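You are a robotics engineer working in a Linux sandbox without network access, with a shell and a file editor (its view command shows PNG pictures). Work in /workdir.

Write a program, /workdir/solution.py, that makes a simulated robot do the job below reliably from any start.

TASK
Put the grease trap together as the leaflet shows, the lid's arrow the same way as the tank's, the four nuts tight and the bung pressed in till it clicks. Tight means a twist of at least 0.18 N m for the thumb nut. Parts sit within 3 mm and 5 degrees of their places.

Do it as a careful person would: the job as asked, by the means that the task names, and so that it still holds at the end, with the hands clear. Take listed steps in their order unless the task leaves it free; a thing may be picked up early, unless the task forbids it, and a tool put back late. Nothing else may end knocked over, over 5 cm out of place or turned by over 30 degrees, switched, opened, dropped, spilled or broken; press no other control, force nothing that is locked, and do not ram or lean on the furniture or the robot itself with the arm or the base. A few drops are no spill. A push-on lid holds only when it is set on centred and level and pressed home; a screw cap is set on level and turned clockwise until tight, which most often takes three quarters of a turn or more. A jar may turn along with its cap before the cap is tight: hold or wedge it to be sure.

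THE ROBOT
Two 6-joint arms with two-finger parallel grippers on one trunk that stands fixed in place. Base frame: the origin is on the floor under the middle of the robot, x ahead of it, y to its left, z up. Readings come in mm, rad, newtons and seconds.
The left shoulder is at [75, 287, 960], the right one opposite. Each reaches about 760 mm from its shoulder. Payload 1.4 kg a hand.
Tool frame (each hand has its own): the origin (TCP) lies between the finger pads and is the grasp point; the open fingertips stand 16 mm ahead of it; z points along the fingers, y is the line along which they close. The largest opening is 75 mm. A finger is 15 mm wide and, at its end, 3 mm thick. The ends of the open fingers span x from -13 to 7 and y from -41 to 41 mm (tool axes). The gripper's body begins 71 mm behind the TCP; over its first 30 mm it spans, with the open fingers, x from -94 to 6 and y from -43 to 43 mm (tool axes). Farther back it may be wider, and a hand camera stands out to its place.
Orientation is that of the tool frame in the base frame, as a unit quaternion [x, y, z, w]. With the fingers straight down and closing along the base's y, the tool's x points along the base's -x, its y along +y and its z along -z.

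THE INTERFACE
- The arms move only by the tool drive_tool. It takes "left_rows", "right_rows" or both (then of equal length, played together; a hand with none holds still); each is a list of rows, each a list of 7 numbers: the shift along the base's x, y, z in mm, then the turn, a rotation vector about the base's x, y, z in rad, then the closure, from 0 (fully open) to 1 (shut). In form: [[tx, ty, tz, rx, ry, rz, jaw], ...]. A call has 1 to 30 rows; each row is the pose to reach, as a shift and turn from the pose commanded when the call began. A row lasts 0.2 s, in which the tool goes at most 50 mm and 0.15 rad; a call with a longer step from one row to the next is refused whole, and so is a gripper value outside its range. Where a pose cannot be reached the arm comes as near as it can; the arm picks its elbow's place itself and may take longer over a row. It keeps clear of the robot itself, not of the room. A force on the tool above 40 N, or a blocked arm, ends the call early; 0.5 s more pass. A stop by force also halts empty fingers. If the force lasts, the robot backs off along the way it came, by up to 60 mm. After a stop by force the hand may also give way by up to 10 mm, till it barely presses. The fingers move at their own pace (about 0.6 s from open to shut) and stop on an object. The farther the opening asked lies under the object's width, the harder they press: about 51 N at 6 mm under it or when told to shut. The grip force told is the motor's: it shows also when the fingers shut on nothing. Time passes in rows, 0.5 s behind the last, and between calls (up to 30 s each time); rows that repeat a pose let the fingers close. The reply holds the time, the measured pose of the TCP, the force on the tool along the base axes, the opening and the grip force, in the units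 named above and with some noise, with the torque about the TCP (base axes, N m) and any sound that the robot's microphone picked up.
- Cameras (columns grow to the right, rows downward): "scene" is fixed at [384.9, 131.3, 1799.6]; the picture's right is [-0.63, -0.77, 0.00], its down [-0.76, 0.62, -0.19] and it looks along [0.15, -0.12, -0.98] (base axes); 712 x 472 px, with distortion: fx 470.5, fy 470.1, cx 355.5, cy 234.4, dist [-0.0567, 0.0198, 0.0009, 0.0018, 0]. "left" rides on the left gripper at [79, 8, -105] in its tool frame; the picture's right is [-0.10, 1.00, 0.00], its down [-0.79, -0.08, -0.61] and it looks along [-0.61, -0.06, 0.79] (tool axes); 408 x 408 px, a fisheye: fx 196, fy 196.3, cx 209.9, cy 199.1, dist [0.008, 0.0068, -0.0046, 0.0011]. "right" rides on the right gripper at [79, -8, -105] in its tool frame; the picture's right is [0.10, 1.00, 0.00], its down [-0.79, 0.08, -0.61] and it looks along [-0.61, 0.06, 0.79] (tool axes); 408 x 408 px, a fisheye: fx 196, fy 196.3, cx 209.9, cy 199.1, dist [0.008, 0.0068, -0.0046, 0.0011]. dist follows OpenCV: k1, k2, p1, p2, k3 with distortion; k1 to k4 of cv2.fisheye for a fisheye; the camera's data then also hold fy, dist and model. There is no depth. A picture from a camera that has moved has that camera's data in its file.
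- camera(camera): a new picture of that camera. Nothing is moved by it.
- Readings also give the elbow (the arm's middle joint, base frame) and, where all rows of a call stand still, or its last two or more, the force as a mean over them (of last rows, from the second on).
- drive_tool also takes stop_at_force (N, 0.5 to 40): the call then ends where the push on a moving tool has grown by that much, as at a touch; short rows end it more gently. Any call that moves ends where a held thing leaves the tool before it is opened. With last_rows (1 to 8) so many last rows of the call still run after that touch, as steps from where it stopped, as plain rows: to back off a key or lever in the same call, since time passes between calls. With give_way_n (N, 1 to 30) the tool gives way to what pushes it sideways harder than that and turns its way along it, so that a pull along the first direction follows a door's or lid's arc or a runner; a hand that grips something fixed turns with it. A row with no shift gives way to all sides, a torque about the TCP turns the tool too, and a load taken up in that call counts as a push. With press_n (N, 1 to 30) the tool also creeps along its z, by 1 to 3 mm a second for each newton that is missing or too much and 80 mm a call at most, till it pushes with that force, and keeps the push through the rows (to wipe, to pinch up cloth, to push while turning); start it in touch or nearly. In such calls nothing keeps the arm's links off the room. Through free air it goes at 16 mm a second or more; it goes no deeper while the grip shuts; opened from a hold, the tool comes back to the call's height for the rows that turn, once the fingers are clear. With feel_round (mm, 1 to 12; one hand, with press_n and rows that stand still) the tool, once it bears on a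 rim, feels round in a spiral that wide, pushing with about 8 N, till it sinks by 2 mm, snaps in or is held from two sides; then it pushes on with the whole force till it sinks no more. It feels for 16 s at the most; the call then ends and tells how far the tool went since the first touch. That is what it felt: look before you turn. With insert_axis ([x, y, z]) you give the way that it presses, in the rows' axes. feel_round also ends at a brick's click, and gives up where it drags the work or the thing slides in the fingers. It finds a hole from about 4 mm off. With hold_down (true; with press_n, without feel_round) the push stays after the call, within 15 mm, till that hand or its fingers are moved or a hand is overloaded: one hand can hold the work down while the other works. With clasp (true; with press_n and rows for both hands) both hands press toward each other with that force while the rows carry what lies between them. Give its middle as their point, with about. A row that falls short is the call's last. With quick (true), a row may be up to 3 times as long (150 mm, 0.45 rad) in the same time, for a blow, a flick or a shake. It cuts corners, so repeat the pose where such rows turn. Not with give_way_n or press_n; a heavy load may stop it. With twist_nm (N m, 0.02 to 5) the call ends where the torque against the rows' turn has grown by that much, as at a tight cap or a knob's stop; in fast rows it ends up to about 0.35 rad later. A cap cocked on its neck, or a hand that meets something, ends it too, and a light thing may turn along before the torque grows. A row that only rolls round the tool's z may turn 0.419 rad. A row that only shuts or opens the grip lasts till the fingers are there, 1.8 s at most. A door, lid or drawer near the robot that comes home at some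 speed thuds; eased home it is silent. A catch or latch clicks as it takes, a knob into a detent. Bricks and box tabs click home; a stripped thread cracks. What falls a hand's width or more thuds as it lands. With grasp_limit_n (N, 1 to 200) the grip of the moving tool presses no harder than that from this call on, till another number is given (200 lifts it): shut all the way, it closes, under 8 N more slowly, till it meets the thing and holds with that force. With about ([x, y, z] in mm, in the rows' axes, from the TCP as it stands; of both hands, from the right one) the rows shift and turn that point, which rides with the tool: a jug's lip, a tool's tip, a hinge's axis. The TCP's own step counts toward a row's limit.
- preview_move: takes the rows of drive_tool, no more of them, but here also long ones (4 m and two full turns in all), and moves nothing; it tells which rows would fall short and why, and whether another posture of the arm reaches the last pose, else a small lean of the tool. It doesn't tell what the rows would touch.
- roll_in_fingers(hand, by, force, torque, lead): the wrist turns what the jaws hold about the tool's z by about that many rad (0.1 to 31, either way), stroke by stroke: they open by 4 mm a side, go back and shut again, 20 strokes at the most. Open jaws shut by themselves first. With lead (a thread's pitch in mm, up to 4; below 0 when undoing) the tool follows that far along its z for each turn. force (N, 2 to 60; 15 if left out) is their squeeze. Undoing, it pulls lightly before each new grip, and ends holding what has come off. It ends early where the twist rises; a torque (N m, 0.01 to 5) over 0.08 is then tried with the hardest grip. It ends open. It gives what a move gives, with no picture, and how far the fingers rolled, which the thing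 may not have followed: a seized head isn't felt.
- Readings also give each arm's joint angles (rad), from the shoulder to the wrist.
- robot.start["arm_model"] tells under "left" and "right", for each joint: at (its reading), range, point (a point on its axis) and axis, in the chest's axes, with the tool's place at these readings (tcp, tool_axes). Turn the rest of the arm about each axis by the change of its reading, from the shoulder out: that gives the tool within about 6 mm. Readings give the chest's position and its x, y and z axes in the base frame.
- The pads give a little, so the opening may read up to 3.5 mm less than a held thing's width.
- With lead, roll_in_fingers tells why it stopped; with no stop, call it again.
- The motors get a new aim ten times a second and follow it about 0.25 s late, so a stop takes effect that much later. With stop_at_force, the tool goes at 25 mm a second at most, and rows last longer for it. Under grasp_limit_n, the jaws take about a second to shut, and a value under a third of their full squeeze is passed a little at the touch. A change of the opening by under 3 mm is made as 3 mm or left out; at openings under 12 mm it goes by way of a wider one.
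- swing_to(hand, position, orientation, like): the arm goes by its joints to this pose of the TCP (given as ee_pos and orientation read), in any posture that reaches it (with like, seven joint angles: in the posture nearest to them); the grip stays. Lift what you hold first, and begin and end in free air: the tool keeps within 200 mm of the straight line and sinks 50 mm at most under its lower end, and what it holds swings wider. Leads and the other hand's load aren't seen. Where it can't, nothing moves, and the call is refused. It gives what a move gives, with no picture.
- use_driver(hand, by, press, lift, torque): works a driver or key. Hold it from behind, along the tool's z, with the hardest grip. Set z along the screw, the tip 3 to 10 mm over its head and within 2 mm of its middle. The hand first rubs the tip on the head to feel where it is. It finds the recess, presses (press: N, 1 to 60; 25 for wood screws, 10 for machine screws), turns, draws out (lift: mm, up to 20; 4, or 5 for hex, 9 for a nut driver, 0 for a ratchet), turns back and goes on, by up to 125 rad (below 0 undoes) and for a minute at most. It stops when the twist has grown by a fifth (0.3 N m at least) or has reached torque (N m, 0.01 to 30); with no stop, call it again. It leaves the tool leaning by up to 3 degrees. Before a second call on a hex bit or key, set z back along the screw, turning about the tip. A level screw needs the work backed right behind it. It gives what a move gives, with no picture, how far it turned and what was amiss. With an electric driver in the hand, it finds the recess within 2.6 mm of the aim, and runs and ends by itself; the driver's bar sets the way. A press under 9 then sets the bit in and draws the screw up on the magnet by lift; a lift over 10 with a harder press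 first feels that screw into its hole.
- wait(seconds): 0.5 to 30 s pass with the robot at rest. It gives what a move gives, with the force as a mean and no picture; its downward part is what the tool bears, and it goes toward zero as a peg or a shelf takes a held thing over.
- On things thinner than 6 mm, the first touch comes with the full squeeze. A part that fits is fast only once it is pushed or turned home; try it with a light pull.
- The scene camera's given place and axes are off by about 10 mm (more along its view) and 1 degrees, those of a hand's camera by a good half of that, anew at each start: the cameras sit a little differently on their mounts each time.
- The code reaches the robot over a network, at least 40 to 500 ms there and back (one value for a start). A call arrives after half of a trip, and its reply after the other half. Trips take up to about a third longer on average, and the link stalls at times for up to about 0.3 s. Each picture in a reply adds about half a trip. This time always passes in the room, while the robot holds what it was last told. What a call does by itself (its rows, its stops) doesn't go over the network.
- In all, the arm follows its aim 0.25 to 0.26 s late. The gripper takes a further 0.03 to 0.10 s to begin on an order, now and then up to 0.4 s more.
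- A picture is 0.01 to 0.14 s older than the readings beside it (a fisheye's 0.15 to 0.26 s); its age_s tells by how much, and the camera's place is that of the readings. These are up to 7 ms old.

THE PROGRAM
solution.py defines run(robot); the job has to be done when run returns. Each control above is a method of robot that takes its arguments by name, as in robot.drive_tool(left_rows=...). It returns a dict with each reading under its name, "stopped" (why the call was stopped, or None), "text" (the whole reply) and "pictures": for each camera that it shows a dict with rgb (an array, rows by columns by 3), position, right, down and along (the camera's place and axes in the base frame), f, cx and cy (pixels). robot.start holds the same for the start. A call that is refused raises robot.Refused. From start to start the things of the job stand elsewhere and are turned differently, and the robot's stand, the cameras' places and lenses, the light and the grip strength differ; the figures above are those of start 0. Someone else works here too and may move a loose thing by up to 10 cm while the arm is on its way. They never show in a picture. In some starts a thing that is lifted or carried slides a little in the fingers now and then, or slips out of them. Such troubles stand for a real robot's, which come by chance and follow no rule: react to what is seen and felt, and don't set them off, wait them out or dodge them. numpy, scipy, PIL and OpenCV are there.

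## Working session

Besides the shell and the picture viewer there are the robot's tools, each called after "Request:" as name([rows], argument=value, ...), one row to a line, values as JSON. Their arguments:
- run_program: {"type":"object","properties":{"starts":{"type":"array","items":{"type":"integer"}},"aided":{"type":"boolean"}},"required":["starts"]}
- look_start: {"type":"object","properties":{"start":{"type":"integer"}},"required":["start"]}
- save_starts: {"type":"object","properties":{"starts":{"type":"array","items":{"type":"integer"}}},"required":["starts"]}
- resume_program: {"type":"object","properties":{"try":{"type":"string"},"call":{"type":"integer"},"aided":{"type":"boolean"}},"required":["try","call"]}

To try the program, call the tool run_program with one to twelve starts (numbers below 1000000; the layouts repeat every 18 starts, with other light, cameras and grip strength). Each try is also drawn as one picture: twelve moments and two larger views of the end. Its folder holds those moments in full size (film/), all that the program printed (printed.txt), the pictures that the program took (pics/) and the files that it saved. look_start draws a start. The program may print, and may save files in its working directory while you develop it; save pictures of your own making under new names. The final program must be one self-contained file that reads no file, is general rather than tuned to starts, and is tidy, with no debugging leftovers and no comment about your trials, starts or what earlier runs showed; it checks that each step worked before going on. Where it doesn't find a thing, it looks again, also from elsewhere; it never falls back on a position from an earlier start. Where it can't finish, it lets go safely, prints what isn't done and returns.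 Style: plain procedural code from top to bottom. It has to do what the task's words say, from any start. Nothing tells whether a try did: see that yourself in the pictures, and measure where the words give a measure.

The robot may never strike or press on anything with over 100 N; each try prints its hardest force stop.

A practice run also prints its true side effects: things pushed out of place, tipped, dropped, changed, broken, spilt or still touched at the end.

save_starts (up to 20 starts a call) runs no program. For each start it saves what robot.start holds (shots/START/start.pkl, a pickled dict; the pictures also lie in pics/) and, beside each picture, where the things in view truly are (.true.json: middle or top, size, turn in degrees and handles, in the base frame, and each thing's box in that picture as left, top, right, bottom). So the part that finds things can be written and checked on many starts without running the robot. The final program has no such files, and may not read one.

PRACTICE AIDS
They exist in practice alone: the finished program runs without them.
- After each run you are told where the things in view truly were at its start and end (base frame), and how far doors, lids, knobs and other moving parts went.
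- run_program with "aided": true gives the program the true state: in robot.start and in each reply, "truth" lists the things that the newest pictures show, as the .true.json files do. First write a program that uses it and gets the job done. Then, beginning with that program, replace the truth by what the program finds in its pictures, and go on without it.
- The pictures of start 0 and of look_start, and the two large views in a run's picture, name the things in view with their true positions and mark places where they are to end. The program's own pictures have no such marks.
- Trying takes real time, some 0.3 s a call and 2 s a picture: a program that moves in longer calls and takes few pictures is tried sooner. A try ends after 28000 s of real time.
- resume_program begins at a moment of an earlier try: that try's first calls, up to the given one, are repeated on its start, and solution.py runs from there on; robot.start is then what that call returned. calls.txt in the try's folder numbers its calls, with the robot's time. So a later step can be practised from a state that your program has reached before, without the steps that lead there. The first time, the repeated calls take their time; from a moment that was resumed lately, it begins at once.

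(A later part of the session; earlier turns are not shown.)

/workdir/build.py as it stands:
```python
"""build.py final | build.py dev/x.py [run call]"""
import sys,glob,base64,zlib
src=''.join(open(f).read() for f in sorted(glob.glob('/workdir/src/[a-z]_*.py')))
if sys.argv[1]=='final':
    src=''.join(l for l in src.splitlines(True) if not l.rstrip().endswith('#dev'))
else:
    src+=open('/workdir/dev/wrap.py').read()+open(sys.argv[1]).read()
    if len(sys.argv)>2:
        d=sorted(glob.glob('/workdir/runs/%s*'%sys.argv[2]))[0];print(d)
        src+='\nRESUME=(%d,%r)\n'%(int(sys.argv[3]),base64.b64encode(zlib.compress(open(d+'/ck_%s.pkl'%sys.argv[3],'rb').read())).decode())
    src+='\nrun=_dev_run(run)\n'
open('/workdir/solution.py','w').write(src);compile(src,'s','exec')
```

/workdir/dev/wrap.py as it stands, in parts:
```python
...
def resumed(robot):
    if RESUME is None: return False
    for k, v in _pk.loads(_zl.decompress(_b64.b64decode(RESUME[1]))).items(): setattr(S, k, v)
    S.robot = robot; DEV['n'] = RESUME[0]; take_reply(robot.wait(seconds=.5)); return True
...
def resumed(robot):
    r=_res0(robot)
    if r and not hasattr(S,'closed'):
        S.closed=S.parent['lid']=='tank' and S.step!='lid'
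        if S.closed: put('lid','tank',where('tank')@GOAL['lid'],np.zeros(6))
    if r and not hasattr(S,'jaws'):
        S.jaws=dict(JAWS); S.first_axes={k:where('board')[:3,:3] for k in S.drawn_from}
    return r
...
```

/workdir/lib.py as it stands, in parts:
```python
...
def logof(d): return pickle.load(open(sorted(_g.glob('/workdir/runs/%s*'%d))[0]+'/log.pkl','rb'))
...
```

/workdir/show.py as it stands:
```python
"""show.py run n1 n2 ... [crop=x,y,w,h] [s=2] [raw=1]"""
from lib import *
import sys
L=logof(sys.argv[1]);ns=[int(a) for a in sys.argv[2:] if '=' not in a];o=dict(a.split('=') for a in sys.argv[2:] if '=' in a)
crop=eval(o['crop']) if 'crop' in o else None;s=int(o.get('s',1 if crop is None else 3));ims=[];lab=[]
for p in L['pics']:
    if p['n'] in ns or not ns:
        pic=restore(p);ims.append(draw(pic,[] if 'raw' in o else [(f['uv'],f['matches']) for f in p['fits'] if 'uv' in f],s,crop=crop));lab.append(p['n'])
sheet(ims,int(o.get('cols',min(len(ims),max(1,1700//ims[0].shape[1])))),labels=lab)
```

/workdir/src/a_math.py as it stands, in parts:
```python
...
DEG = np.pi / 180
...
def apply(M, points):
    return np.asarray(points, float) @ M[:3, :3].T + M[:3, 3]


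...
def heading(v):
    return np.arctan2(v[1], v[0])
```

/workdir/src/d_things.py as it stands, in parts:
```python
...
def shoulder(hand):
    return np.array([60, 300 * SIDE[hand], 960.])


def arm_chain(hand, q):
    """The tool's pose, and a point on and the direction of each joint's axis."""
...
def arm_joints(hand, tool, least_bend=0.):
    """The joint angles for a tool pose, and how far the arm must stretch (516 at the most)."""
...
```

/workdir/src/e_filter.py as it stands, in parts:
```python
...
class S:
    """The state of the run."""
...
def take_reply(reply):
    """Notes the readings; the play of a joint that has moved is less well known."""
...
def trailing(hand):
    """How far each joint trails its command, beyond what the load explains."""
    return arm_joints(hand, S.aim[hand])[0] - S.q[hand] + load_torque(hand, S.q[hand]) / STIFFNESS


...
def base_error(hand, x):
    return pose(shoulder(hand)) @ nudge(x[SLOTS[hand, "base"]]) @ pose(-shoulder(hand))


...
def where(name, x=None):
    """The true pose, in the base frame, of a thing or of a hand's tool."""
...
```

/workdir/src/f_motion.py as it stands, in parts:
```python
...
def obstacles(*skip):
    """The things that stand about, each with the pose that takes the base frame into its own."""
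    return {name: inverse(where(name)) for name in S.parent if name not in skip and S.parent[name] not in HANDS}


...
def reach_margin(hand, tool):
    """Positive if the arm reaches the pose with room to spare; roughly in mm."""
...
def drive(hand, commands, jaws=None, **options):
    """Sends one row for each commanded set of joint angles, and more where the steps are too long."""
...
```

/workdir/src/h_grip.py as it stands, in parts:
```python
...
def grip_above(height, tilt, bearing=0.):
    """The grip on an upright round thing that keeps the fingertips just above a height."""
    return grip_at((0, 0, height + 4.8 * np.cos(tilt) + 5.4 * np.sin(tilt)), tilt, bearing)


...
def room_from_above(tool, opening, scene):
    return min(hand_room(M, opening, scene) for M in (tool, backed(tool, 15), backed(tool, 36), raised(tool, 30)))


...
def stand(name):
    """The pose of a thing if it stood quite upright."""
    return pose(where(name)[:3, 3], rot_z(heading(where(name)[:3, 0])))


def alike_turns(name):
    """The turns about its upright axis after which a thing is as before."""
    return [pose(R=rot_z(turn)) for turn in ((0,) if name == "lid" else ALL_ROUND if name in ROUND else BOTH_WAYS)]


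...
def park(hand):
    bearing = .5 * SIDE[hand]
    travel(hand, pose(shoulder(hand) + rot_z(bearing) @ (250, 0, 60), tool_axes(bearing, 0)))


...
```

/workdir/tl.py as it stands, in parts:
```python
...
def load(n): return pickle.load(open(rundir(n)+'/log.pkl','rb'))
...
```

```bash
cd /workdir && sed -n 140,470p src/i_steps.py
```

```text
    if not see(S.picture, name):
        raise Trouble("the strainer does not stand on the tank's floor")
    tell(name)  #dev
    log("measured", np.array(off(name, GOAL[name])))  #dev


def fit_strainer(name):
    """Takes the strainer by its rim and lowers it into the inlet's chamber."""
    goal = GOAL[name]
    hand = take(name, [(grip_at((0, 0, 81), tilt * DEG), .05 * tilt) for tilt in range(0, 56, 5)], goal, 105)
    carry(hand, name, raised(goal, 122))
    line_up(hand, name, raised(goal, 104), 1, .015)
    guide(hand, name, [raised(goal, 55)], 8)
    watch(hand)
    if off(name, goal)[1] > 69:
        raise Trouble("the strainer does not go into the tank")
    leave_strainer(hand, name, 1.5)


def centre_strainer(name):
    """Unless the strainer has landed right in the middle of its chamber, sets it there by its handle."""
    if S.setbacks == 0 and off(name, GOAL[name])[0] < 1.2:
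        return
    S.jaws[name] = JAWS_ON_HANDLE
    styles = [(grip_at((0, 0, 83), tilt * DEG, 90 * DEG), .05 * tilt) for tilt in range(0, 56, 5)]
    hand = take(name, styles, GOAL[name], 30)
    if off(name, GOAL[name])[0] > 10:
        carry(hand, name, raised(GOAL[name], 122))
    leave_strainer(hand, name, .9)
    if off(name, GOAL[name])[0] > 1.4 + .15 * S.setbacks:
        raise Trouble("the strainer stands aside of its place")


def fit_pipe(name):
    """Lowers the pipe into the outlet's chamber and works it onto the spigot."""
    goal = GOAL[name]
    styles = [(grip_at((0, 0, z), tilt * DEG), .05 * tilt + .4 * (z - 60))
              for tilt in range(0, 56, 5) for z in (60, 66, 72)]
    hand = take(name, styles, goal, 105)
    carry(hand, name, raised(goal, 120))
    watch(hand)
    guide(hand, name, [raised(goal, 105), raised(goal, 45)], 8)
    line_up(hand, name, raised(goal, 26), .5, .02, load=False)
    guide(hand, name, [raised(goal, 12)], 4)
    for k in range(5):
        watch(hand, load=False)
        if off(name, goal)[1] < 16.5:
            break
        jiggle(hand, name, raised(goal, 16), (0, 0, 0), 2, 1.5 + .6 * k, rows=20)
    else:
        raise Trouble("the pipe does not go onto its spigot")
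    guide(hand, name, [raised(goal, -3)], 4)
    drive(hand, pressing(hand, [tool_for(name, goal)] * 2, -4 * UP, where(name)[:3, 3]))
    watch(hand, load=False)
    leave_thing(hand, name)
    check_seat(hand, name, goal, level=5)


def stud_depths():
    """How far each stud has entered the lid."""
    return STUD_TOP - apply(inverse(where("tank")) @ where("lid"), np.c_[STUDS, np.zeros(4)])[:, 2]


def thread_lid(hand):
    """Works the slanted lid onto one stud, then onto its neighbour, then onto the other two."""
    def slanted(spot, pitch, roll):
        return pose(np.add(spot, STUD_TOP * UP), rot_y(pitch * DEG) @ rot_x(roll * DEG)) @ pose(np.negative(spot))

    stages = [((*STUDS[0], 0), -1.5, -3, 2, 0), ((*STUDS[1], 0), -1.5, -4, 2, .005), ((0, -74, 0), 0, -2.5, 3, .005)]
    place = raised(slanted(*stages[0][:3]), 4)
    move(hand, tool_for("lid", place), 7)
    watch(hand)
    settle(hand, tool_for("lid", place), .8, 2, .012, apply(local_pose("lid"), stages[0][0]))
    failures = [0, 0, 0]
    while max(failures) < 5:
        depth = stud_depths()
        log("depths", depth, *rel("lid"))  #dev
        if depth.min() > 3.5:
            return
        k = 0 if depth[0] < 3 else 1 if depth[1] < 3 else 2
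        spot, pitch, roll, force, turn = stages[k]
        stray = pose(np.r_[RANDOM.normal(0, 1, 2) * min(failures[k], 1), 0])
        jiggle(hand, "lid", stray @ slanted(spot, pitch, roll), spot, force, 2.5 + .4 * failures[k], turn)
        failures[k] += 1
        watch(hand)
    raise Trouble("the lid does not go over the studs")


def fit_lid(name):
    draw_near(0)
    goal = GOAL[name]
    styles = [(grip_at((-.5 * tilt * np.cos(bearing), 0, 16), tilt * DEG, bearing), .15 * tilt)
              for tilt in range(0, 51, 5) for bearing in BOTH_WAYS]
    hand = take(name, styles, goal, 30)
    carry(hand, name, pose((0, -65, STUD_TOP + 16)))
    watch(hand)
    move(hand, leaned_into_reach(hand, tool_for(name, pose((0, 0, STUD_TOP + 14)))), 10)
    thread_lid(hand)
    for _ in range(4):
        jiggle(hand, name, goal, (0, 0, 0), 4, 1, rows=10)
        watch(hand)
        log(stud_depths())  #dev
        if stud_depths().min() > 15.5:
            break
    else:
        raise Trouble("the lid does not come down on the tank")
    leave_thing(hand, name)
    check_seat(hand, name, goal, level=3, height=3)
    put(name, "tank", where("tank") @ goal, np.zeros(6))
    S.closed = True


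def stroke_range(hand, name):
    """The tilt and the first and last bearing of the widest clockwise stroke round a nut on its stud."""
    centre, scene = raised(where(name), -nut_gap(name))[:3, 3], obstacles(name)
    bearings = heading(centre - shoulder(hand)) + np.arange(-70, 71, 5) * DEG
    options = [(-999, 0, 0, 0)]
    for tilt in np.arange(10, 46, 5) * DEG:
        first = None
        for bearing in bearings:
            tool = pose(centre) @ grip_at((0, 0, 11.5), tilt, bearing)
            reach = min(reach_margin(hand, tool), reach_margin(hand, raised(tool, 20)))
            free = reach > -2 and hand_room(tool, 40, scene) > 2
            first = None if not free else bearing if first is None else first
            if free:
                options.append((bearing - first - .6 * tilt - 6 * max(tilt - 40 * DEG, 0), tilt, bearing, first))
    _, tilt, first, last = max(options)
    log("stroke", tilt / DEG, (first - bearings[14]) / DEG, (last - bearings[14]) / DEG)  #dev
    if first - last < 20 * DEG:
        raise Trouble(f"the {hand} hand has no room to turn the nut")
    return tilt, first, last


def nut_gap(name):
    """How high a nut stands above the lid."""
    return local_pose(name)[2, 3] - FLANGE_TOP - LID_THICKNESS


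def twist(hand):
    """The clockwise torque (N m) at the pads: the mean of the reading and of what the last two joints' lag tells."""
    tool, points, axes = arm_chain(hand, S.q[hand])
    spoke = apply(tool, PAD) - points[5]
    share = axes[4:] @ spoke / abs(spoke[2])
    by_lag = (share * trailing(hand)[4:] - abs(share) * FRICTION[4:]) @ STIFFNESS[4:]
    return (by_lag + S.reply[hand + "_wrist_torque"][2] - FRICTION[5] * STIFFNESS[5]) / 2


def stroke(start, end, step):
    """The bearings of a stroke's rows, with a gentle start and stop."""
    count = int(abs(end - start) / step) + 1
    return start + (end - start) * np.r_[np.arange(count) + .5, count] / count


def screw_down(hand, name):
    """Runs the nut down with light, quick strokes, then tightens it with firm ones, shorter once it resists."""
    def tool_at(bearing):
        return pose(where(name)[:3, 3]) @ grip_at((0, 0, 11.5), tilt, bearing)

    tilt, first, last = stroke_range(hand, name)
    travel(hand, raised(tool_at(first), 22), 40)
    watch(hand, name)
    move(hand, tool_at(first), 8)
    turned, firm, resisted = 0, False, []
    while turned < 12 * 2 * np.pi and len(resisted) < 8:
        loosen(name, (0, 0, .4, 0, 0, 0))
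        shown = watch(hand, name)[name]
        settle(hand, tool_at(first), 2, 2, .04, PAD, 2)
        firm = firm or nut_gap(name) < .4
        end = max(last, first - (30 if resisted else 75 if firm else 180) * DEG)
        poses = [tool_at(bearing) for bearing in stroke(first, end, .1 if firm else .3)]
        commands = pressing(hand, poses, -2 * UP, where(name)[:3, 3])
        drive(hand, [arm_joints(hand, S.aim[hand])[0]] + commands, [1] * (len(poses) + 1),
              quick=True, grasp_limit_n=40 if firm else 10)
        turned, torque = turned + first - end, twist(hand)
        log("turned", turned / 6.283, firm, float(torque), S.reply[hand + "_wrist_torque"][2], float(nut_gap(name)), np.array(miss(hand, tool_at(end))), *rd(hand)[4:])  #dev
        tell(name)  #dev
        if not in_fingers(hand, name):
            if not shown:
                put(name, hand, where(name))
            raise Trouble("the nut is not in the fingers")
        if firm and torque > .15:
            resisted.append(torque)
        if len(resisted) > 2 and max(resisted) > .22:
            print(f"{name}: tightened with {max(resisted):.2f} N m")
            return let_go(hand, 40, 30)
        firm = firm or torque > .1 and nut_gap(name) < 3.5
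        if nut_gap(name) > .5:
            S.base[name] = raised(S.base[name], -THREAD_PITCH * (first - end) / (2 * np.pi))
        poses = [tool_at(bearing) for bearing in stroke(end, first, .33)]
        commands = [wanted_joints(hand, tool_at(end))] + commands_along(hand, poses)
        drive(hand, commands, [closure(40)] * len(commands), quick=True)
    raise Trouble("the nut does not get tight")


def nut_on(k):
    stud = pose((*STUDS[k], 0))
    return next((nut for nut in NUTS if S.parent[nut] == "tank" and off(nut, stud)[0] < 8), None)


def set_nut(k):
    """Takes the handiest free nut and works it onto stud k."""
    stud = pose((*STUDS[k], STUD_TOP))
    styles = [(grip_above(4, tilt * DEG), .1 * tilt + max(tilt - 40, 0)) for tilt in (0, 10, 20, 25, 30, 35, 40, 45)]
    free = [nut for nut in NUTS if S.parent[nut] in HANDS] or sorted({*NUTS} - {*map(nut_on, range(4))})
    name = max(free, key=lambda nut: len(free) == 1 or choose_grip(nut, styles, raised(stud, -7), 25)[0])
    hand = take(name, styles, raised(stud, -7), 25)
    carry(hand, name, raised(stud, 22))
    line_up(hand, name, raised(stud, 4), .6, .02)
    for n in range(5):
        depth = min(off(name, stud)[1], 0) - 1.5
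        jiggle(hand, name, raised(stud, depth), (0, 0, 0), 1.5, 2 + .4 * n, rows=20)
        watch(hand)
        level, above, _ = off(name, stud)
        log("on stud", float(level), float(above), *rd(hand))  #dev
        if above < -4 or level > 5:
            break
    if not -11 < above < -4 or level > 5:
        raise Trouble("the nut does not find its stud")
    leave_thing(hand, name, 22)
    put(name, "tank", where("tank") @ raised(stud, above), (.6, .6, 1.2, .7 * DEG, .7 * DEG, .7 * DEG))
    check_seat(hand, name, raised(stud, -7), level=4)
    checkpoint("nut placed %d" % k)  #dev


def fit_nut(k):
    if k < 2:
        draw_near(k)
    if not nut_on(k):
        set_nut(k)
    screw_down(S.working, nut_on(k))


def press_home(hand, name, place):
    """Presses the bung down harder and harder while it sinks; tells whether it has snapped in."""
    heights = []
    for force in (1, 5, 9, 12, 14, 16, 18, 20, 22, 24):
        drive(hand, pressing(hand, [tool_for(name, raised(place, 1))] * 2, -force * UP, where(name)[:3, 3]))
        if S.reply.get("heard"):
            return True
        watch(hand, load=False)
        heights.append(off(name, place)[1])
        log("press", force, np.array(off(name, place)), *rd(hand))  #dev
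        if force > 13 and heights[1] - heights[-1] < 1.2:
            break
    return heights[1] - heights[-1] > 4.2


def fit_bung(name):
    """Sets the bung on its hole and presses it in; if it does not give, tries again a little aside."""
    goal = GOAL[name]
    styles = [(grip_above(13, tilt * DEG), .15 * tilt) for tilt in range(0, 41, 5)]
    hand = take(name, styles, goal, 30)
    carry(hand, name, raised(goal, 32))
    for k in range(7):
        place = goal @ pose(rot_z(2.5 * k) @ (2.4 * min(k, 1), 0, 0))
        place = place @ pose(DEV.get('bung_off', (0, 0, 0)))  #dev
        line_up(hand, name, raised(place, 10), .5, .02)
        if press_home(hand, name, place):
            break
        move(hand, raised(where(hand), 9), 4)
    else:
        raise Trouble("the bung does not click in")
    leave_thing(hand, name, 25)
    put(name, "tank", where("tank") @ goal, (1, 1, 1.5, 1 * DEG, 1 * DEG, 1 * DEG))
    check_seat(hand, name, goal, level=4)


# ---------------------------------------------------------------- the job

def find_kit(picture):
    """Finds the board; if the arms hide it, they make way and the scene camera looks again."""
    if find_board(picture):
        return
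    for hand in HANDS:
        bearing = SIDE[hand] * 1.2
        tool = pose(shoulder(hand) + rot_z(bearing) @ (230, 0, 120), tool_axes(bearing, 0))
        drive(hand, commands_along(hand, line(where(hand), raised(where(hand), 70), 25)))
        drive(hand, commands_along(hand, arc(hand, where(hand), tool, 25)))
        if find_board(snapshot("scene")):
            return
    raise Trouble("the parts board is not to be seen")


def attempt(what, step, argument):
    """Does a step; after trouble it makes things safe and begins the step again."""
    for setbacks in range(8):
        S.setbacks = setbacks
        try:
            step(argument)
            checkpoint("done " + what)  #dev
            return True
        except Trouble as trouble:
            print(f"{what}: {trouble}")
            log("TROUBLE", what, trouble)  #dev
            checkpoint("trouble " + what)  #dev
        try:
            recover()
        except Trouble as trouble:
            print(f"{what}: {trouble}")
            log("TROUBLE in recover", what, trouble)  #dev
    return False


def finish(hand):
    """Sets down whatever is still held and takes the hand away."""
    if held_by(hand):
        set_back(hand, held_by(hand))
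    park(hand)


def run(robot):
    steps = [("finding the kit", find_kit, begin(robot)), ("bringing the tank within reach", draw_near, 0),
             *[(name, fit_plate, name) for name in SLOT_X],
             ("strainer", fit_strainer, "strainer"), ("centring the strainer", centre_strainer, "strainer"),
             ("pipe", fit_pipe, "pipe"), ("lid", fit_lid, "lid"),
             ("far left nut", fit_nut, 0), ("sliding the tank's left end back", push_back, 0),
             ("far right nut", fit_nut, 1), ("sliding the tank's right end back", push_back, 1),
             ("near right nut", fit_nut, 2), ("near left nut", fit_nut, 3), ("bung", fit_bung, "bung")]
    steps = steps[resumed_at(robot, steps):]  #dev
    while steps and attempt(*steps[0]):
        steps.pop(0)
    if S.working:
        attempt("clearing the hands", finish, S.working)
    print("Not done: " + ", ".join(step[0] for step in steps) if steps else "The grease trap is put together.")
```

```bash
cd /workdir && export OMP_NUM_THREADS=1 OPENBLAS_NUM_THREADS=1 && python3 - <<'E'
from lib import *
L=logof('074_start202')
print([ (p['n'],p['cam']) for p in L['pics'] if p['n']>600])
for c in L['calls']:
    if c['n']>686 or 608<c['n']<626: print(c['n'],c['name'],c['out'].get('stopped'),np.array(c['out']['left_ee_pos']),np.array(c['out']['left_joint angles']),c['out']['left_contact_force'], [l[:150] for l in c['out']['text'].split('\n') if 'reach' in l])
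E
tail -12 runs/074_start202/printed.txt | cut -c1-400; python3 show.py 074_start202 689 692 706 raw=1 s=2 cols=3 2>&1 | tail -1
```

```text
[(603, 'left'), (608, 'left'), (612, 'left'), (614, 'left'), (619, 'left'), (626, 'left'), (630, 'left'), (632, 'left'), (637, 'left'), (644, 'left'), (648, 'left'), (650, 'left'), (655, 'left'), (662, 'left'), (666, 'left'), (668, 'left'), (673, 'left'), (680, 'left'), (684, 'left'), (686, 'left'), (692, 'left'), (697, 'left'), (702, 'left')]
609 drive_tool None [231.4 381.  824. ] [-0.62  0.03  0.    2.47  0.64  1.53  0.65] [0.0, -0.8, 0.0] []
610 drive_tool None [233.3 380.7 876.1] [-0.61 -0.1   0.    2.35  0.89  1.53  0.65] [0.2, -0.2, -1.2] []
611 drive_tool None [217.3 396.8 812.1] [-0.96  0.17  0.    2.49  0.56  1.1  -0.07] [1.8, 2.0, -1.4] ["left hand out of reach, approached as far as the arm can: row 17 (row 17: the arm would meet the robot's body; short by 4.0 mm and 0.0 rad)"]
613 drive_tool None [253.8 394.5 776.1] [-0.83  0.35  0.    2.46  0.35  1.09  0.07] [-0.3, -0.2, 1.6] []
615 drive_tool None [246.4 388.3 778.8] [-0.83  0.36  0.    2.45  0.41  1.09  0.04] [-1.1, -2.8, 0.7] []
616 drive_tool None [248.2 392.  777.9] [-0.83  0.37  0.    2.43  0.41  1.1   0.04] [-0.4, -1.3, 0.8] []
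617 drive_tool None [246.  389.8 778.4] [-0.83  0.37  0.    2.43  0.43  1.1   0.03] [-0.8, -1.4, 0.8] []
618 drive_tool None [247.3 390.9 778.1] [-0.83  0.38  0.    2.42  0.43  1.1   0.04] [-1.0, -0.7, 1.3] []
620 drive_tool None [246.9 390.3 777.1] [-0.83  0.38  0.    2.42  0.43  1.1   0.03] [-1.0, -1.7, 1.0] []
621 drive_tool None [247.9 391.8 778. ] [-0.83  0.38  0.    2.41  0.43  1.1   0.03] [-0.9, -2.3, 0.8] []
622 drive_tool None [249.  392.7 777.5] [-0.83  0.39  0.    2.41  0.43  1.1   0.03] [0.1, -2.8, 1.2] []
623 drive_tool None [246.1 390.4 778.4] [-0.83  0.39  0.    2.4   0.46  1.1   0.03] [-1.4, -3.6, 1.1] []
624 drive_tool None [215.7 447.7 775.9] [-1.07  0.42  0.    2.34  0.51  1.11 -0.2 ] [0.4, -0.4, 0.6] []
625 drive_tool None [238.2 461.4 810.9] [-1.02  0.35  0.    2.23  0.64  1.11 -0.15] [0.1, 0.2, -1.5] []
687 drive_tool None [228.8 416.8 796.1] [-0.65  0.24  0.    2.38  0.56  1.54  0.08] [-0.5, -0.5, -0.6] []
688 drive_tool None [232.1 419.2 796.4] [-0.65  0.25  0.    2.36  0.56  1.54  0.08] [-2.1, -3.0, 0.6] []
689 drive_tool None [230.2 417.1 798.3] [-0.65  0.26  0.    2.35  0.59  1.54  0.08] [-3.3, -2.3, -0.1] []
690 drive_tool None [233.1 419.8 799. ] [-0.65  0.26  0.    2.33  0.6   1.54  0.08] [-1.5, -1.4, 0.5] []
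691 drive_tool None [239.5 422.7 772.2] [-0.65  0.3   0.    2.42  0.39  1.54  0.09] [-0.3, 0.4, 1.6] []
693 drive_tool None [229.2 416.1 774.6] [-0.65  0.3   0.    2.41  0.45  1.54  0.09] [-2.4, -1.9, 1.1] []
694 drive_tool None [233.1 420.  773.3] [-0.65  0.32  0.    2.4   0.44  1.53  0.09] [0.4, -0.6, 0.1] []
695 drive_tool None [233.4 419.9 773.2] [-0.65  0.32  0.    2.4   0.45  1.54  0.09] [-2.0, -2.0, 1.3] []
696 drive_tool None [233.9 420.1 771.6] [-0.65  0.34  0.    2.39  0.45  1.54  0.09] [-0.8, -0.9, 0.2] []
698 drive_tool None [234.3 420.3 771.9] [-0.65  0.34  0.    2.38  0.45  1.54  0.09] [-1.6, -2.0, 0.4] []
699 drive_tool None [234.4 420.3 771.9] [-0.65  0.34  0.    2.38  0.45  1.54  0.09] [0.1, -1.1, 0.8] []
700 drive_tool None [233.7 420.4 772.1] [-0.65  0.34  0.    2.38  0.46  1.54  0.09] [-1.5, -1.9, 0.9] []
701 drive_tool None [234.3 420.2 772.1] [-0.65  0.34  0.    2.38  0.45  1.54  0.09] [0.1, -0.6, 0.2] []
703 drive_tool None [233.7 420.3 772.5] [-0.65  0.34  0.    2.38  0.46  1.54  0.09] [-1.7, -0.5, -0.9] []
704 drive_tool None [234.7 420.3 772.8] [-0.65  0.34  0.    2.38  0.46  1.54  0.09] [-1.5, -0.4, -0.3] []
705 drive_tool None [235.  420.5 773.1] [-0.65  0.34  0.    2.37  0.47  1.54  0.09] [-2.5, -0.8, 0.4] []
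706 drive_tool None [235.  420.5 773.1] [-0.65  0.34  0.    2.37  0.47  1.54  0.09] [-2.4, -2.3, 1.5] []
nut 4: tightened with 0.41 N m
nut 3: tightened with 0.30 N m
nut 2: tightened with 0.46 N m
near left nut: the nut 1 has moved
near left nut: the nut 1 has moved
near left nut: the nut 1 stood too near the tank
near left nut: the nut 1 stood too near the tank
near left nut: the nut 1 stood too near the tank
near left nut: the nut 1 stood too near the tank
near left nut: the fingers do not get round the nut 1
EXC SystemExit()
```

```bash
cd /workdir && export OMP_NUM_THREADS=1 OPENBLAS_NUM_THREADS=1 && grep -ac "out of reach" runs/*/dev.txt | grep -v ":0" | tail -20; grep -ah "out of reach" runs/0[4-7]*/dev.txt | cut -c1-220 | tail; python3 - <<'E'
from lib import *
L=logof('074_start202')
for p in L['pics']:
    if p['n']>595: print(p['n'],(p['state']['lag']['left']*1000).round(0), (p['state']['aim']['left'][:3,3]-p['state']['read']['left'][:3,3]).round(1))
c=[c for c in L['calls'] if c['n']==611][0]; print(c['out']['text'][:900]); print(np.array(c['k']['left_rows']).round(2)[12:], [k for k in c['out']])
E
```

```text
runs/074_start202/dev.txt:1
[611] !! left hand out of reach, approached as far as the arm can: row 17 (row 17: the arm would meet the robot's body; short by 4.0 mm and 0.0 rad)
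597 [ -4. -11.   3.   3.   4.   6.] [-0.2  2.4  3.6]
603 [  0.   8.  12. -17.  -5.   0.] [-2.1 -1.  -4.1]
608 [ -0.   8.   9. -13.  -7.   5.] [-0.5 -1.8 -2.9]
612 [-39. -65.  77.   8.  15. -45.] [-20.1 -11.6  -0.3]
614 [-18. -30.  84. -18.  -5. -19.] [-19.7 -16.9  -2.6]
619 [-26. -29.  66.   2.   4. -40.] [-19.7 -11.7  -0.9]
626 [-35. -56.  61.  20.   4. -33.] [-17.4 -10.8   4.4]
630 [-45. -64.  74.  21.  14. -52.] [-21.9 -11.8   0.4]
632 [-22. -31.  82. -13.  -7. -25.] [-19.9 -16.   -2. ]
637 [-27. -30.  70.  -1.   8. -37.] [-20.4 -11.7  -1.4]
644 [-30. -62.  68.  10.   4. -30.] [-16.2 -11.3   4.4]
648 [-44. -59.  71.  22.  11. -52.] [-21.2 -12.2   0.4]
650 [-21. -28.  80. -13.  -9. -21.] [-19.6 -16.5  -2. ]
655 [-28. -27.  65.   3.   8. -42.] [-20.3 -11.   -1.4]
662 [-34. -58.  62.  16.   4. -34.] [-16.8 -10.2   4.5]
666 [-44. -60.  73.  21.  14. -53.] [-21.8 -12.3  -0.1]
668 [-24. -28.  80. -12.  -7. -22.] [-20.  -15.7  -2.3]
673 [-31. -33.  74.  -3.  -1. -34.] [-20.1 -12.3  -0.5]
680 [-39. -61.  67.  14.   3. -36.] [-18.1 -10.    4.2]
684 [-13. -84.  90.  -6.   7.  -5.] [-20.8 -10.5   0.9]
686 [-15. -52.  91. -17.   2.  -8.] [-23.  -12.8  -3.1]
692 [ -9. -45.  91. -24.   1.   6.] [-21.8 -14.2  -2.8]
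697 [ -9. -48.  83. -21.  -1.  -6.] [-18.9 -12.   -0.7]
702 [ -9. -47.  79. -12.  -0.   5.] [-19.2 -12.7  -0.1]
time_s: 1082.1
left_ee_pos: [217.3, 396.8, 812.1]
left_orientation: [-0.426, 0.873, -0.224, 0.081]
left_contact_force: [1.8, 2.0, -1.4]
left_wrist_torque: [-0.07, 0.02, 0.05]
left_opening: 0.0
left_finger_force: 0.0
left_joint angles: [-0.958, 0.169, 0.0, 2.489, 0.564, 1.096, -0.072]
left_elbow: [96.9, 352.9, 1219.7]
left hand out of reach, approached as far as the arm can: row 17 (row 17: the arm would meet the robot's body; short by 4.0 mm and 0.0 rad)
right_ee_pos: [275.3, -412.0, 1017.6]
right_orientation: [0.277, 0.961, -0.005, -0.005]
right_contact_force: [0.0, 0.2, 0.6]
right_wrist_torque: [-0.02, -0.01, -0.01]
right_opening: 75.0
right_finger_force: 0.0
right_joint angles: [-0.485, 0.072, 0.0, 1.604, 1.475, 1.583, 0.075]
right_elbow: [94.3, -318.1, 1222.9]
left joints allow a turn about the tool's z of: [2.094, -0.175]
chest position: [-0.0, -0.1, 959.9]
chest axes: [[1.0, 0.0, 0
[[ 20.25  33.53 -51.5   -0.26  -0.37  -0.35   1.  ]
 [ 19.9   33.42 -71.25  -0.26  -0.37  -0.35   1.  ]
 [  7.8   29.26 -66.59  -0.23  -0.38  -0.35   1.  ]
 [ -7.1   22.02 -67.4   -0.22  -0.37  -0.35   1.  ]
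 [-22.26  14.26 -68.01  -0.22  -0.37  -0.35   1.  ]
 [-30.11   9.31 -67.84  -0.23  -0.36  -0.35   1.  ]
 [-38.27   3.78 -67.44  -0.24  -0.36  -0.35   1.  ]] ['stopped', 'text', 'time_s', 'left_ee_pos', 'left_orientation', 'left_contact_force', 'left_wrist_torque', 'left_opening', 'left_finger_force', 'left_joint angles', 'left_elbow', 'left hand out of reach, approached as far as the arm can', 'right_ee_pos', 'right_orientation', 'right_contact_force', 'right_wrist_torque', 'right_opening', 'right_finger_force', 'right_joint angles', 'right_elbow', "left joints allow a turn about the tool's z of", 'chest position', 'chest axes']
```

```bash
cd /workdir; grep -l "preview_move" *.py dev/*.py; grep -n "trunk" s*.py | cut -c1-160 | head
```

```text
s43.py:9:    k=SLOTS['trunk'].start;order=np.r_[:k,len(S.x)-6:len(S.x),k:len(S.x)-6];S.x=S.x[order];S.cov=S.cov[np.ix_(order,order)]
s73.py:9:    for nm in obstacles("trunk"): see(pic,nm,least=.62)
solution.py:361:    "trunk": prism(rectangle(-110, 185, -455, 455), 815, 880),  # the plate under the arms, well grown
solution.py:738:              for name in S.parent if name not in (*skip, "trunk") for planes in SHAPES[name]["solids"]]
solution.py:998:    """The pose shifted outward as far as it takes for the hand's points to rise past the robot's trunk."""
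solution.py:1001:    shift = next((s for s in range(0, 100, 5) if distance(column + s * away, {"trunk": np.eye(4)}) > 8), 0)
solution.py:1048:    put("trunk", None, np.eye(4), np.zeros(6))
solution.py:1345:    for name in obstacles("trunk"):
solution.py:1626:        if room_from_above(stand(name) @ grip, opening_for(name), obstacles("trunk", "board", "bung", *NUTS)) < 2:
```

```bash
cd /workdir && export OMP_NUM_THREADS=1 OPENBLAS_NUM_THREADS=1 && ls runs/074_start202/*.png runs/074_start202/film | head -20; python3 show.py 074_start202 608 686 702 raw=1 s=1 cols=3
```

```text
runs/074_start202/film.png

runs/074_start202/film:
00_0s.png
01_48s.png
02_88s.png
03_143s.png
04_200s.png
05_293s.png
06_411s.png
07_579s.png
08_793s.png
09_927s.png
10_1085s.png
11_1206s.png
```

View /workdir/runs/074_start202/film/11_1206s.png

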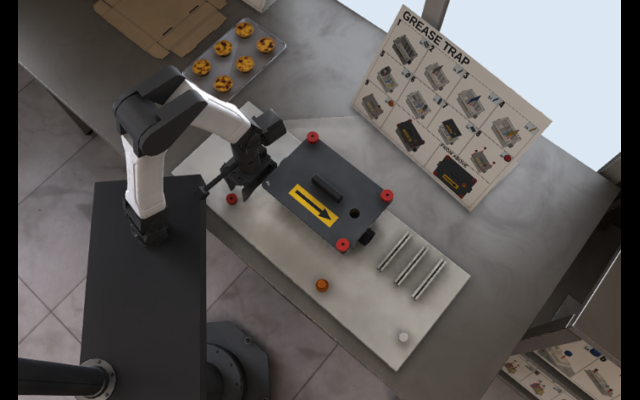

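View /workdir/v/a.png

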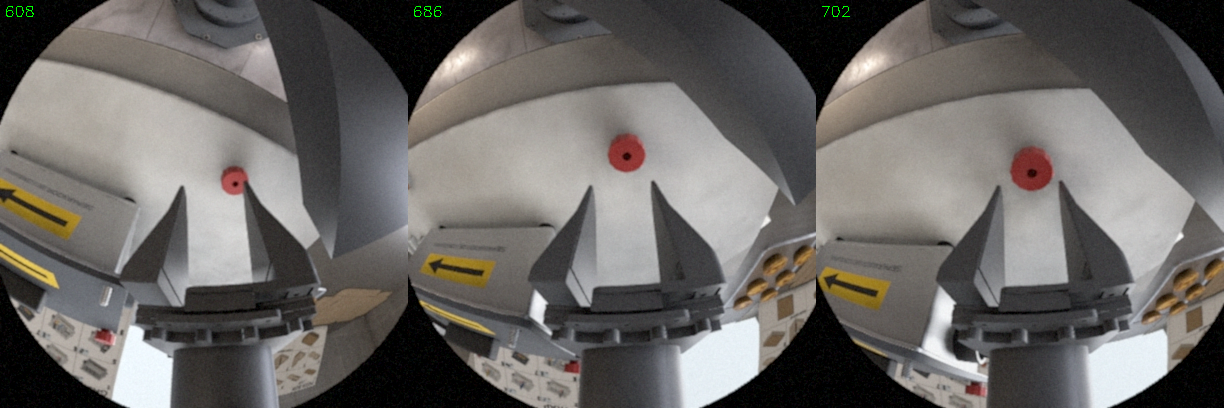

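```bash
cd /workdir && export OMP_NUM_THREADS=1 OPENBLAS_NUM_THREADS=1 && cat > s74.py <<'E'
from lib import *
for k,v in pickle.load(open('runs/074_start202/ck_608.pkl','rb')).items(): setattr(S,k,v)
name='nut 1';hand='left'
print(where(name)[:3,3], apply(base_error(hand,S.x),shoulder(hand)))
sc=obstacles(name)
for tilt in (-30,-20,-10,0,10,20,30):
    row=[]
    for turn in alike_turns(name):
        tool=stand(name)@turn@grip_above(4,tilt*DEG)
        r=reach_margin(hand,tool)
        if r>0: row.append('%d:%d/%.1f/%.1f'%(round(heading(-tool[:3,0])/DEG),r,room_from_above(tool,42,{'trunk':sc['trunk']}),room_from_above(tool,42,{'tank':sc['tank'],'lid':sc['lid']})))
    print(tilt,' '.join(row))
E
python3 s74.py; cat s50.py | head -50
```

```text
[221.71 397.28 749.9 ] [ 66.85 291.   957.52]
-30 -46:121/7.5/0.3 -31:143/7.5/-5.3 -16:138/7.5/-5.5 -1:123/7.5/-14.1 14:114/7.5/-13.5 29:109/7.5/-12.9 44:110/7.5/5.3 59:116/7.5/7.5 74:127/2.1/7.5 89:143/-8.8/7.5 104:126/-20.8/7.5 119:101/-30.6/7.5 134:72/-35.2/7.5 149:39/-35.4/7.5 -91:9/-11.2/7.5 -76:51/1.2/7.5 -61:88/6.9/6.7
-20 -46:96/8.1/0.1 -31:120/8.1/-5.7 -16:139/8.1/-5.8 -1:152/8.1/-10.3 14:149/8.1/-5.7 29:145/8.1/-6.9 44:146/8.1/5.3 59:151/4.8/11.2 74:143/-1.2/11.2 89:128/-9.0/11.2 104:109/-20.4/11.2 119:87/-30.4/11.2 134:60/-35.0/11.2 149:28/-35.2/11.2 -91:4/-11.0/11.2 -76:37/-2.0/9.4 -61:68/4.4/6.5
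-10 -46:74/4.9/0.3 -31:92/4.9/-5.7 -16:107/4.9/-5.6 -1:119/4.9/-5.8 14:126/4.9/-5.7 29:130/4.9/-5.6 44:129/4.9/5.3 59:125/1.9/10.7 74:116/-4.9/12.8 89:104/-9.2/12.8 104:88/-20.6/12.8 119:69/-30.1/12.8 134:48/-35.2/11.0 149:25/-35.2/8.7 164:2/-35.2/8.7 -91:8/-10.8/10.5 -76:31/-5.4/9.1 -61:54/1.2/6.4
0 -46:57/-3.3/0.3 -31:68/-3.3/-5.4 -16:77/-3.3/-5.4 -1:84/-3.3/-5.3 14:88/-3.3/-5.3 29:91/-3.3/-3.0 44:90/-3.3/7.0 59:87/-5.3/11.0 74:82/-8.8/11.5 89:75/-9.3/13.0 104:66/-20.9/14.5 119:55/-30.3/14.5 134:43/-34.8/10.7 149:31/-34.8/3.7 164:0/-34.8/3.4 -76:34/-8.9/9.7 -61:46/-5.7/6.9
10 -46:46/-13.3/0.5 -31:47/-19.6/-4.5 -16:48/-19.6/2.2 -1:49/-19.6/0.9 14:49/-19.6/-4.8 29:50/-19.6/0.4 44:50/-19.6/9.0 59:50/-19.6/10.7 74:49/-14.7/11.0 89:49/-9.6/10.6 104:48/-20.9/9.1 119:47/-31.1/11.5 134:46/-34.4/10.5 149:22/-34.8/-3.7 -76:18/-13.7/9.0 -61:45/-14.8/6.5
20 -46:42/-22.6/0.6 -31:32/-19.8/3.8 -16:23/-31.9/6.3 -1:15/-31.9/5.7 14:10/-31.9/4.0 29:8/-31.9/3.1 44:8/-31.9/9.0 59:12/-31.9/10.7 74:18/-24.6/11.1 89:26/-9.8/10.4 104:36/-20.6/9.1 119:46/-30.1/6.5 134:40/-34.5/7.6 -61:37/-21.7/6.3
30 -46:46/-31.9/6.1 -31:24/-31.9/8.9 -16:2/-33.7/11.5 89:10/-10.1/10.9 104:32/-20.5/9.1 119:53/-26.8/6.3 134:2/-31.0/0.9
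from lib import *
import sys
from multiprocessing import Pool
np.set_printoptions(precision=1,suppress=True,linewidth=200)
HH = dict(tank=66, screen=45, baffle=46, weir=36, strainer=46, pipe=40, lid=16, bung=12.5, nut=9)
def job(run):
    L=logof(run);out=[]
    for p in L['pics']:
        if p['cam']=='scene' or not p['truth']: continue
        name=next((n for n,q in p['state']['parent'].items() if q==p['cam']),None)
        if not name or sum(f['name']==name for f in p['fits'])<2: continue
        pic=restore(p);first=[f['name'] for f in p['fits']][0]
        if first=='board': see_kit(pic);see(pic,name)
        else: loosen("tank", (.4, .4, 0, 0, 0, .1 * DEG));see_again(pic,'tank')
        key=name.split()[0];c=apply(where(name),(0,0,HH[key]))
        T=[t for t in p['truth'] if key in t['name'] and 'leaflet' not in t['name']];K=[t for t in p['truth'] if 'tank' in t['name'] and 'leaflet' not in t['name']]
        if not T or not K: continue
        t=min(T,key=lambda t:np.linalg.norm(np.array(t['centre'])-c));W=pose(K[0]['centre'][:2]+[752],rot_z(K[0]['yaw']*DEG))
        err=apply(inverse(where('tank')),c)-apply(inverse(W),t['centre'])
        before=S.cov.copy();still,seen,_=try_fit(pic,name)
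        if not still: continue
        loosen(name,(0,0,min(7, SHAPES[name]["edges"][:, 2].max() / 5),0,0,0));h1=try_fit(pic,name)[0]
        pads=inverse(local_pose(name)) @ pose(PAD);lever, shift = np.hypot(*pads[:2, 3]), .7 if name in SLOT_X else 2
        loosen(name, (shift, .1, shift, .1 * DEG, (2.5 + lever / 15) * DEG, .1 * DEG), pads);h2=try_fit(pic,name)[0]
        if h1 and h2: out.append((run,p['n'],key,err,still['match'],h1['score']-still['score'],between(seen,h1['pose'])[2],h1['match'],h2['score']-still['score'],between(seen,h2['pose'])*(1,1,1,57,57,57),h2['match']))
    return out
if __name__=='__main__':
    R=sum(Pool(2).map(job,sys.argv[1:]),[]);pickle.dump(R,open('s50.pkl','wb'));print(len(R))
```

```bash
cd /workdir && export OMP_NUM_THREADS=1 OPENBLAS_NUM_THREADS=1 && grep -l "swing_to" *.py dev/*.py src*/*.py 2>/dev/null; grep -ac "was stopped" runs/*/dev.txt | grep -v ":0" | tail; cat dev/x4.py; cat > dev/x5.py <<'E'
def run(robot):
    resumed(robot); hand='left'
    def show(t): print(t,(trailing(hand)*1e3).round(0),S.read[hand][:3,3].round(1),S.reply['time_s'])
    def dither():
        q,lags=arm_joints(hand,S.aim[hand])[0],[]
        for way in (1,-1,1):
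            drive(hand,[q+way*.04]*2); lags.append(trailing(hand))
        drive(hand,[q]*2)
        print('mean lag',((lags[1]+lags[2])*500).round(1),'half',((lags[2]-lags[1])*500).round(1))
    show('start'); park(hand); show('parked'); dither()
    S.aim[hand]=arm_chain(hand,S.q[hand])[0]; dither()
    for k in range(2):
        aim=S.aim[hand]
        r=S.robot.swing_to(hand=hand,position=aim[:3,3].tolist(),orientation=Rotation.from_matrix(aim[:3,:3]).as_quat().tolist(),like=S.reply[hand+'_joint angles'])
        print(r['text'][:900]); take_reply(r); show('swung'); dither()
    hand='right'; dither()
E
python3 build.py dev/x5.py 074_start202 626
```

```text
dev/l1.py
runs/037_start0/dev.txt:5
runs/039_start112/dev.txt:8
runs/039_start113/dev.txt:8
runs/049_start137/dev.txt:1
runs/059_start173/dev.txt:1
runs/060_start177/dev.txt:1
runs/060_start185/dev.txt:1
runs/060_start187/dev.txt:1
runs/065_start187/dev.txt:1
runs/071_start187/dev.txt:1
DEV['troubles']=4; DEV['stop']='screen'
/workdir/runs/074_start202
```

Request:
resume_program(try="074_start202", call=626, aided=true)

```text
start 202: the program ran to its end; ended at 1130 s after 24 calls; force stops 0; side effects: none; picture: runs/076_start202/film.png
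truly, at the start (base frame, mm): grease trap tank middle [446.0, 362.0, 818.0], turned -46.0 degrees; perforated screen middle [665.0, 171.0, 797.0], turned -46.0 degrees; arched baffle middle [595.0, 243.0, 798.0], turned -46.0 degrees; low weir middle [630.0, 207.0, 788.0], turned -46.0 degrees; crumb strainer middle [511.0, 127.0, 798.0], turned 44.0 degrees; outlet pipe middle [588.0, 48.0, 792.0], turned -46.0 degrees; trap lid middle [233.0, 521.0, 768.0], turned 44.0 degrees; thumb nut middle [253.0, 350.0, 761.0], turned -46.0 degrees; thumb nut middle [295.0, 307.0, 761.0], turned -46.0 degrees; thumb nut middle [337.0, 264.0, 761.0], turned -46.0 degrees; thumb nut middle [378.0, 221.0, 761.0], turned -46.0 degrees; inspection bung middle [420.0, 177.0, 765.0], turned -46.0 degrees; white parts board middle [415.0, 333.0, 754.0], turned -46.0 degrees
truly, at the end (base frame, mm): grease trap tank middle [445.0, 362.0, 818.0], turned -46.0 degrees; low weir middle [484.0, 323.0, 806.0], turned -46.0 degrees; outlet pipe middle [503.0, 302.0, 810.0], turned -61.0 degrees; trap lid middle [445.0, 363.0, 881.0], turned -46.0 degrees; thumb nut middle [219.0, 404.0, 761.0], turned -43.0 degrees; thumb nut middle [467.0, 233.0, 880.0], turned -63.0 degrees; thumb nut middle [574.0, 336.0, 880.0], turned -42.0 degrees; thumb nut middle [424.0, 492.0, 880.0], turned -13.0 degrees; inspection bung middle [420.0, 177.0, 765.0], turned -46.0 degrees; white parts board middle [415.0, 333.0, 754.0], turned -46.0 degrees; tart middle [200.0, 741.0, 754.0], turned -168.0 degrees; tart middle [260.0, 801.0, 754.0], turned -54.0 degrees
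start [-35. -56.  61.  20.   4. -33.] [238.1 461.4 810.9] 1100.9
parked [  8. -73.  89.   3.   9.  15.] [ 297.8  441.1 1020.3] 1104.0
mean lag [  3.8 -84.5 100.3  -6.    0.9   8.9] half [ 5.2 10.5 11.2  4.4  6.   8.2]
mean lag [ 1.6 11.9 14.7  3.6  6.6  3.9] half [ 1.8 11.2  7.7  4.5  3.7  6.3]
time_s: 1114.6
left_ee_pos: [296.5, 440.3, 1015.0]
left_orientation: [-0.227, 0.974, -0.012, -0.006]
left_contact_force: [-0.2, -0.9, 0.6]
left_wrist_torque: [0.05, 0.01, 0.03]
left_opening: 0.0
left_finger_force: 0.1
left_joint angles: [-0.534, 0.204, 0.0, 1.464, 1.492, 1.553, -0.077]
left_elbow: [122.9, 337.1, 1218.2]
right_ee_pos: [275.3, -412.1, 1018.0]
right_orientation: [0.277, 0.961, -0.005, -0.005]
right_contact_force: [0.4, -1.1, 0.4]
right_wrist_torque: [0.02, -0.03, 0.0]
right_opening: 75.0
right_finger_force: 0.1
right_joint angles: [-0.485, 0.072, 0.0, 1.604, 1.475, 1.583, 0.077]
right_elbow: [94.1, -318.0, 1223.1]
chest position: [-0.0, -0.1, 959.9]
chest axes: [[1.0, 0.0, 0.0], [0.0, 1.0, 0.0], [0.0, 0.0, 1.0]]
swung [ 0.  0.  2.  1. -2. -2.] [ 296.5  440.3 1015. ] 1114.6
mean lag [-2.  -5.1  3.7 -3.4 -1.  -3.4] half [ 3.7 12.2  6.1  8.4  6.3  7.1]
time_s: 1120.2
left_ee_pos: [293.4, 437.9, 1008.3]
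left_orientation: [-0.226, 0.974, -0.013, -0.024]
left_contact_force: [0.8, -0.3, -2.0]
left_wrist_torque: [0.0, 0.01, 0.01]
left_opening: 0.0
left_finger_force: 0.0
left_joint angles: [-0.529, 0.216, 0.0, 1.482, 1.496, 1.56, -0.072]
left_elbow: [126.0, 339.0, 1217.8]
right_ee_pos: [275.3, -412.1, 1018.0]
right_orientation: [0.277, 0.961, -0.005, -0.005]
right_contact_force: [1.1, 0.3, 0.0]
right_wrist_torque: [-0.01, 0.03, -0.01]
right_opening: 75.0
right_finger_force: 0.0
right_joint angles: [-0.485, 0.072, 0.0, 1.604, 1.475, 1.583, 0.077]
right_elbow: [94.1, -318.0, 1223.1]
chest position: [-0.0, -0.1, 959.9]
chest axes: [[1.0, 0.0, 0.0], [0.0, 1.0, 0.0], [0.0, 0.0, 1.0]]
swung [ -6. -13. -16.  -3. -10.  -6.] [ 293.4  437.9 1008.3] 1120.2
mean lag [ 0.   0.9 -2.6 -0.3 -2.6  0.6] half [2.9 8.9 8.1 5.9 7.7 6.2]
mean lag [-0.9 -1.6  1.8 -1.4 -1.2  1. ] half [ 3.9  8.3  6.5  4.5 10.6  8.2]
```

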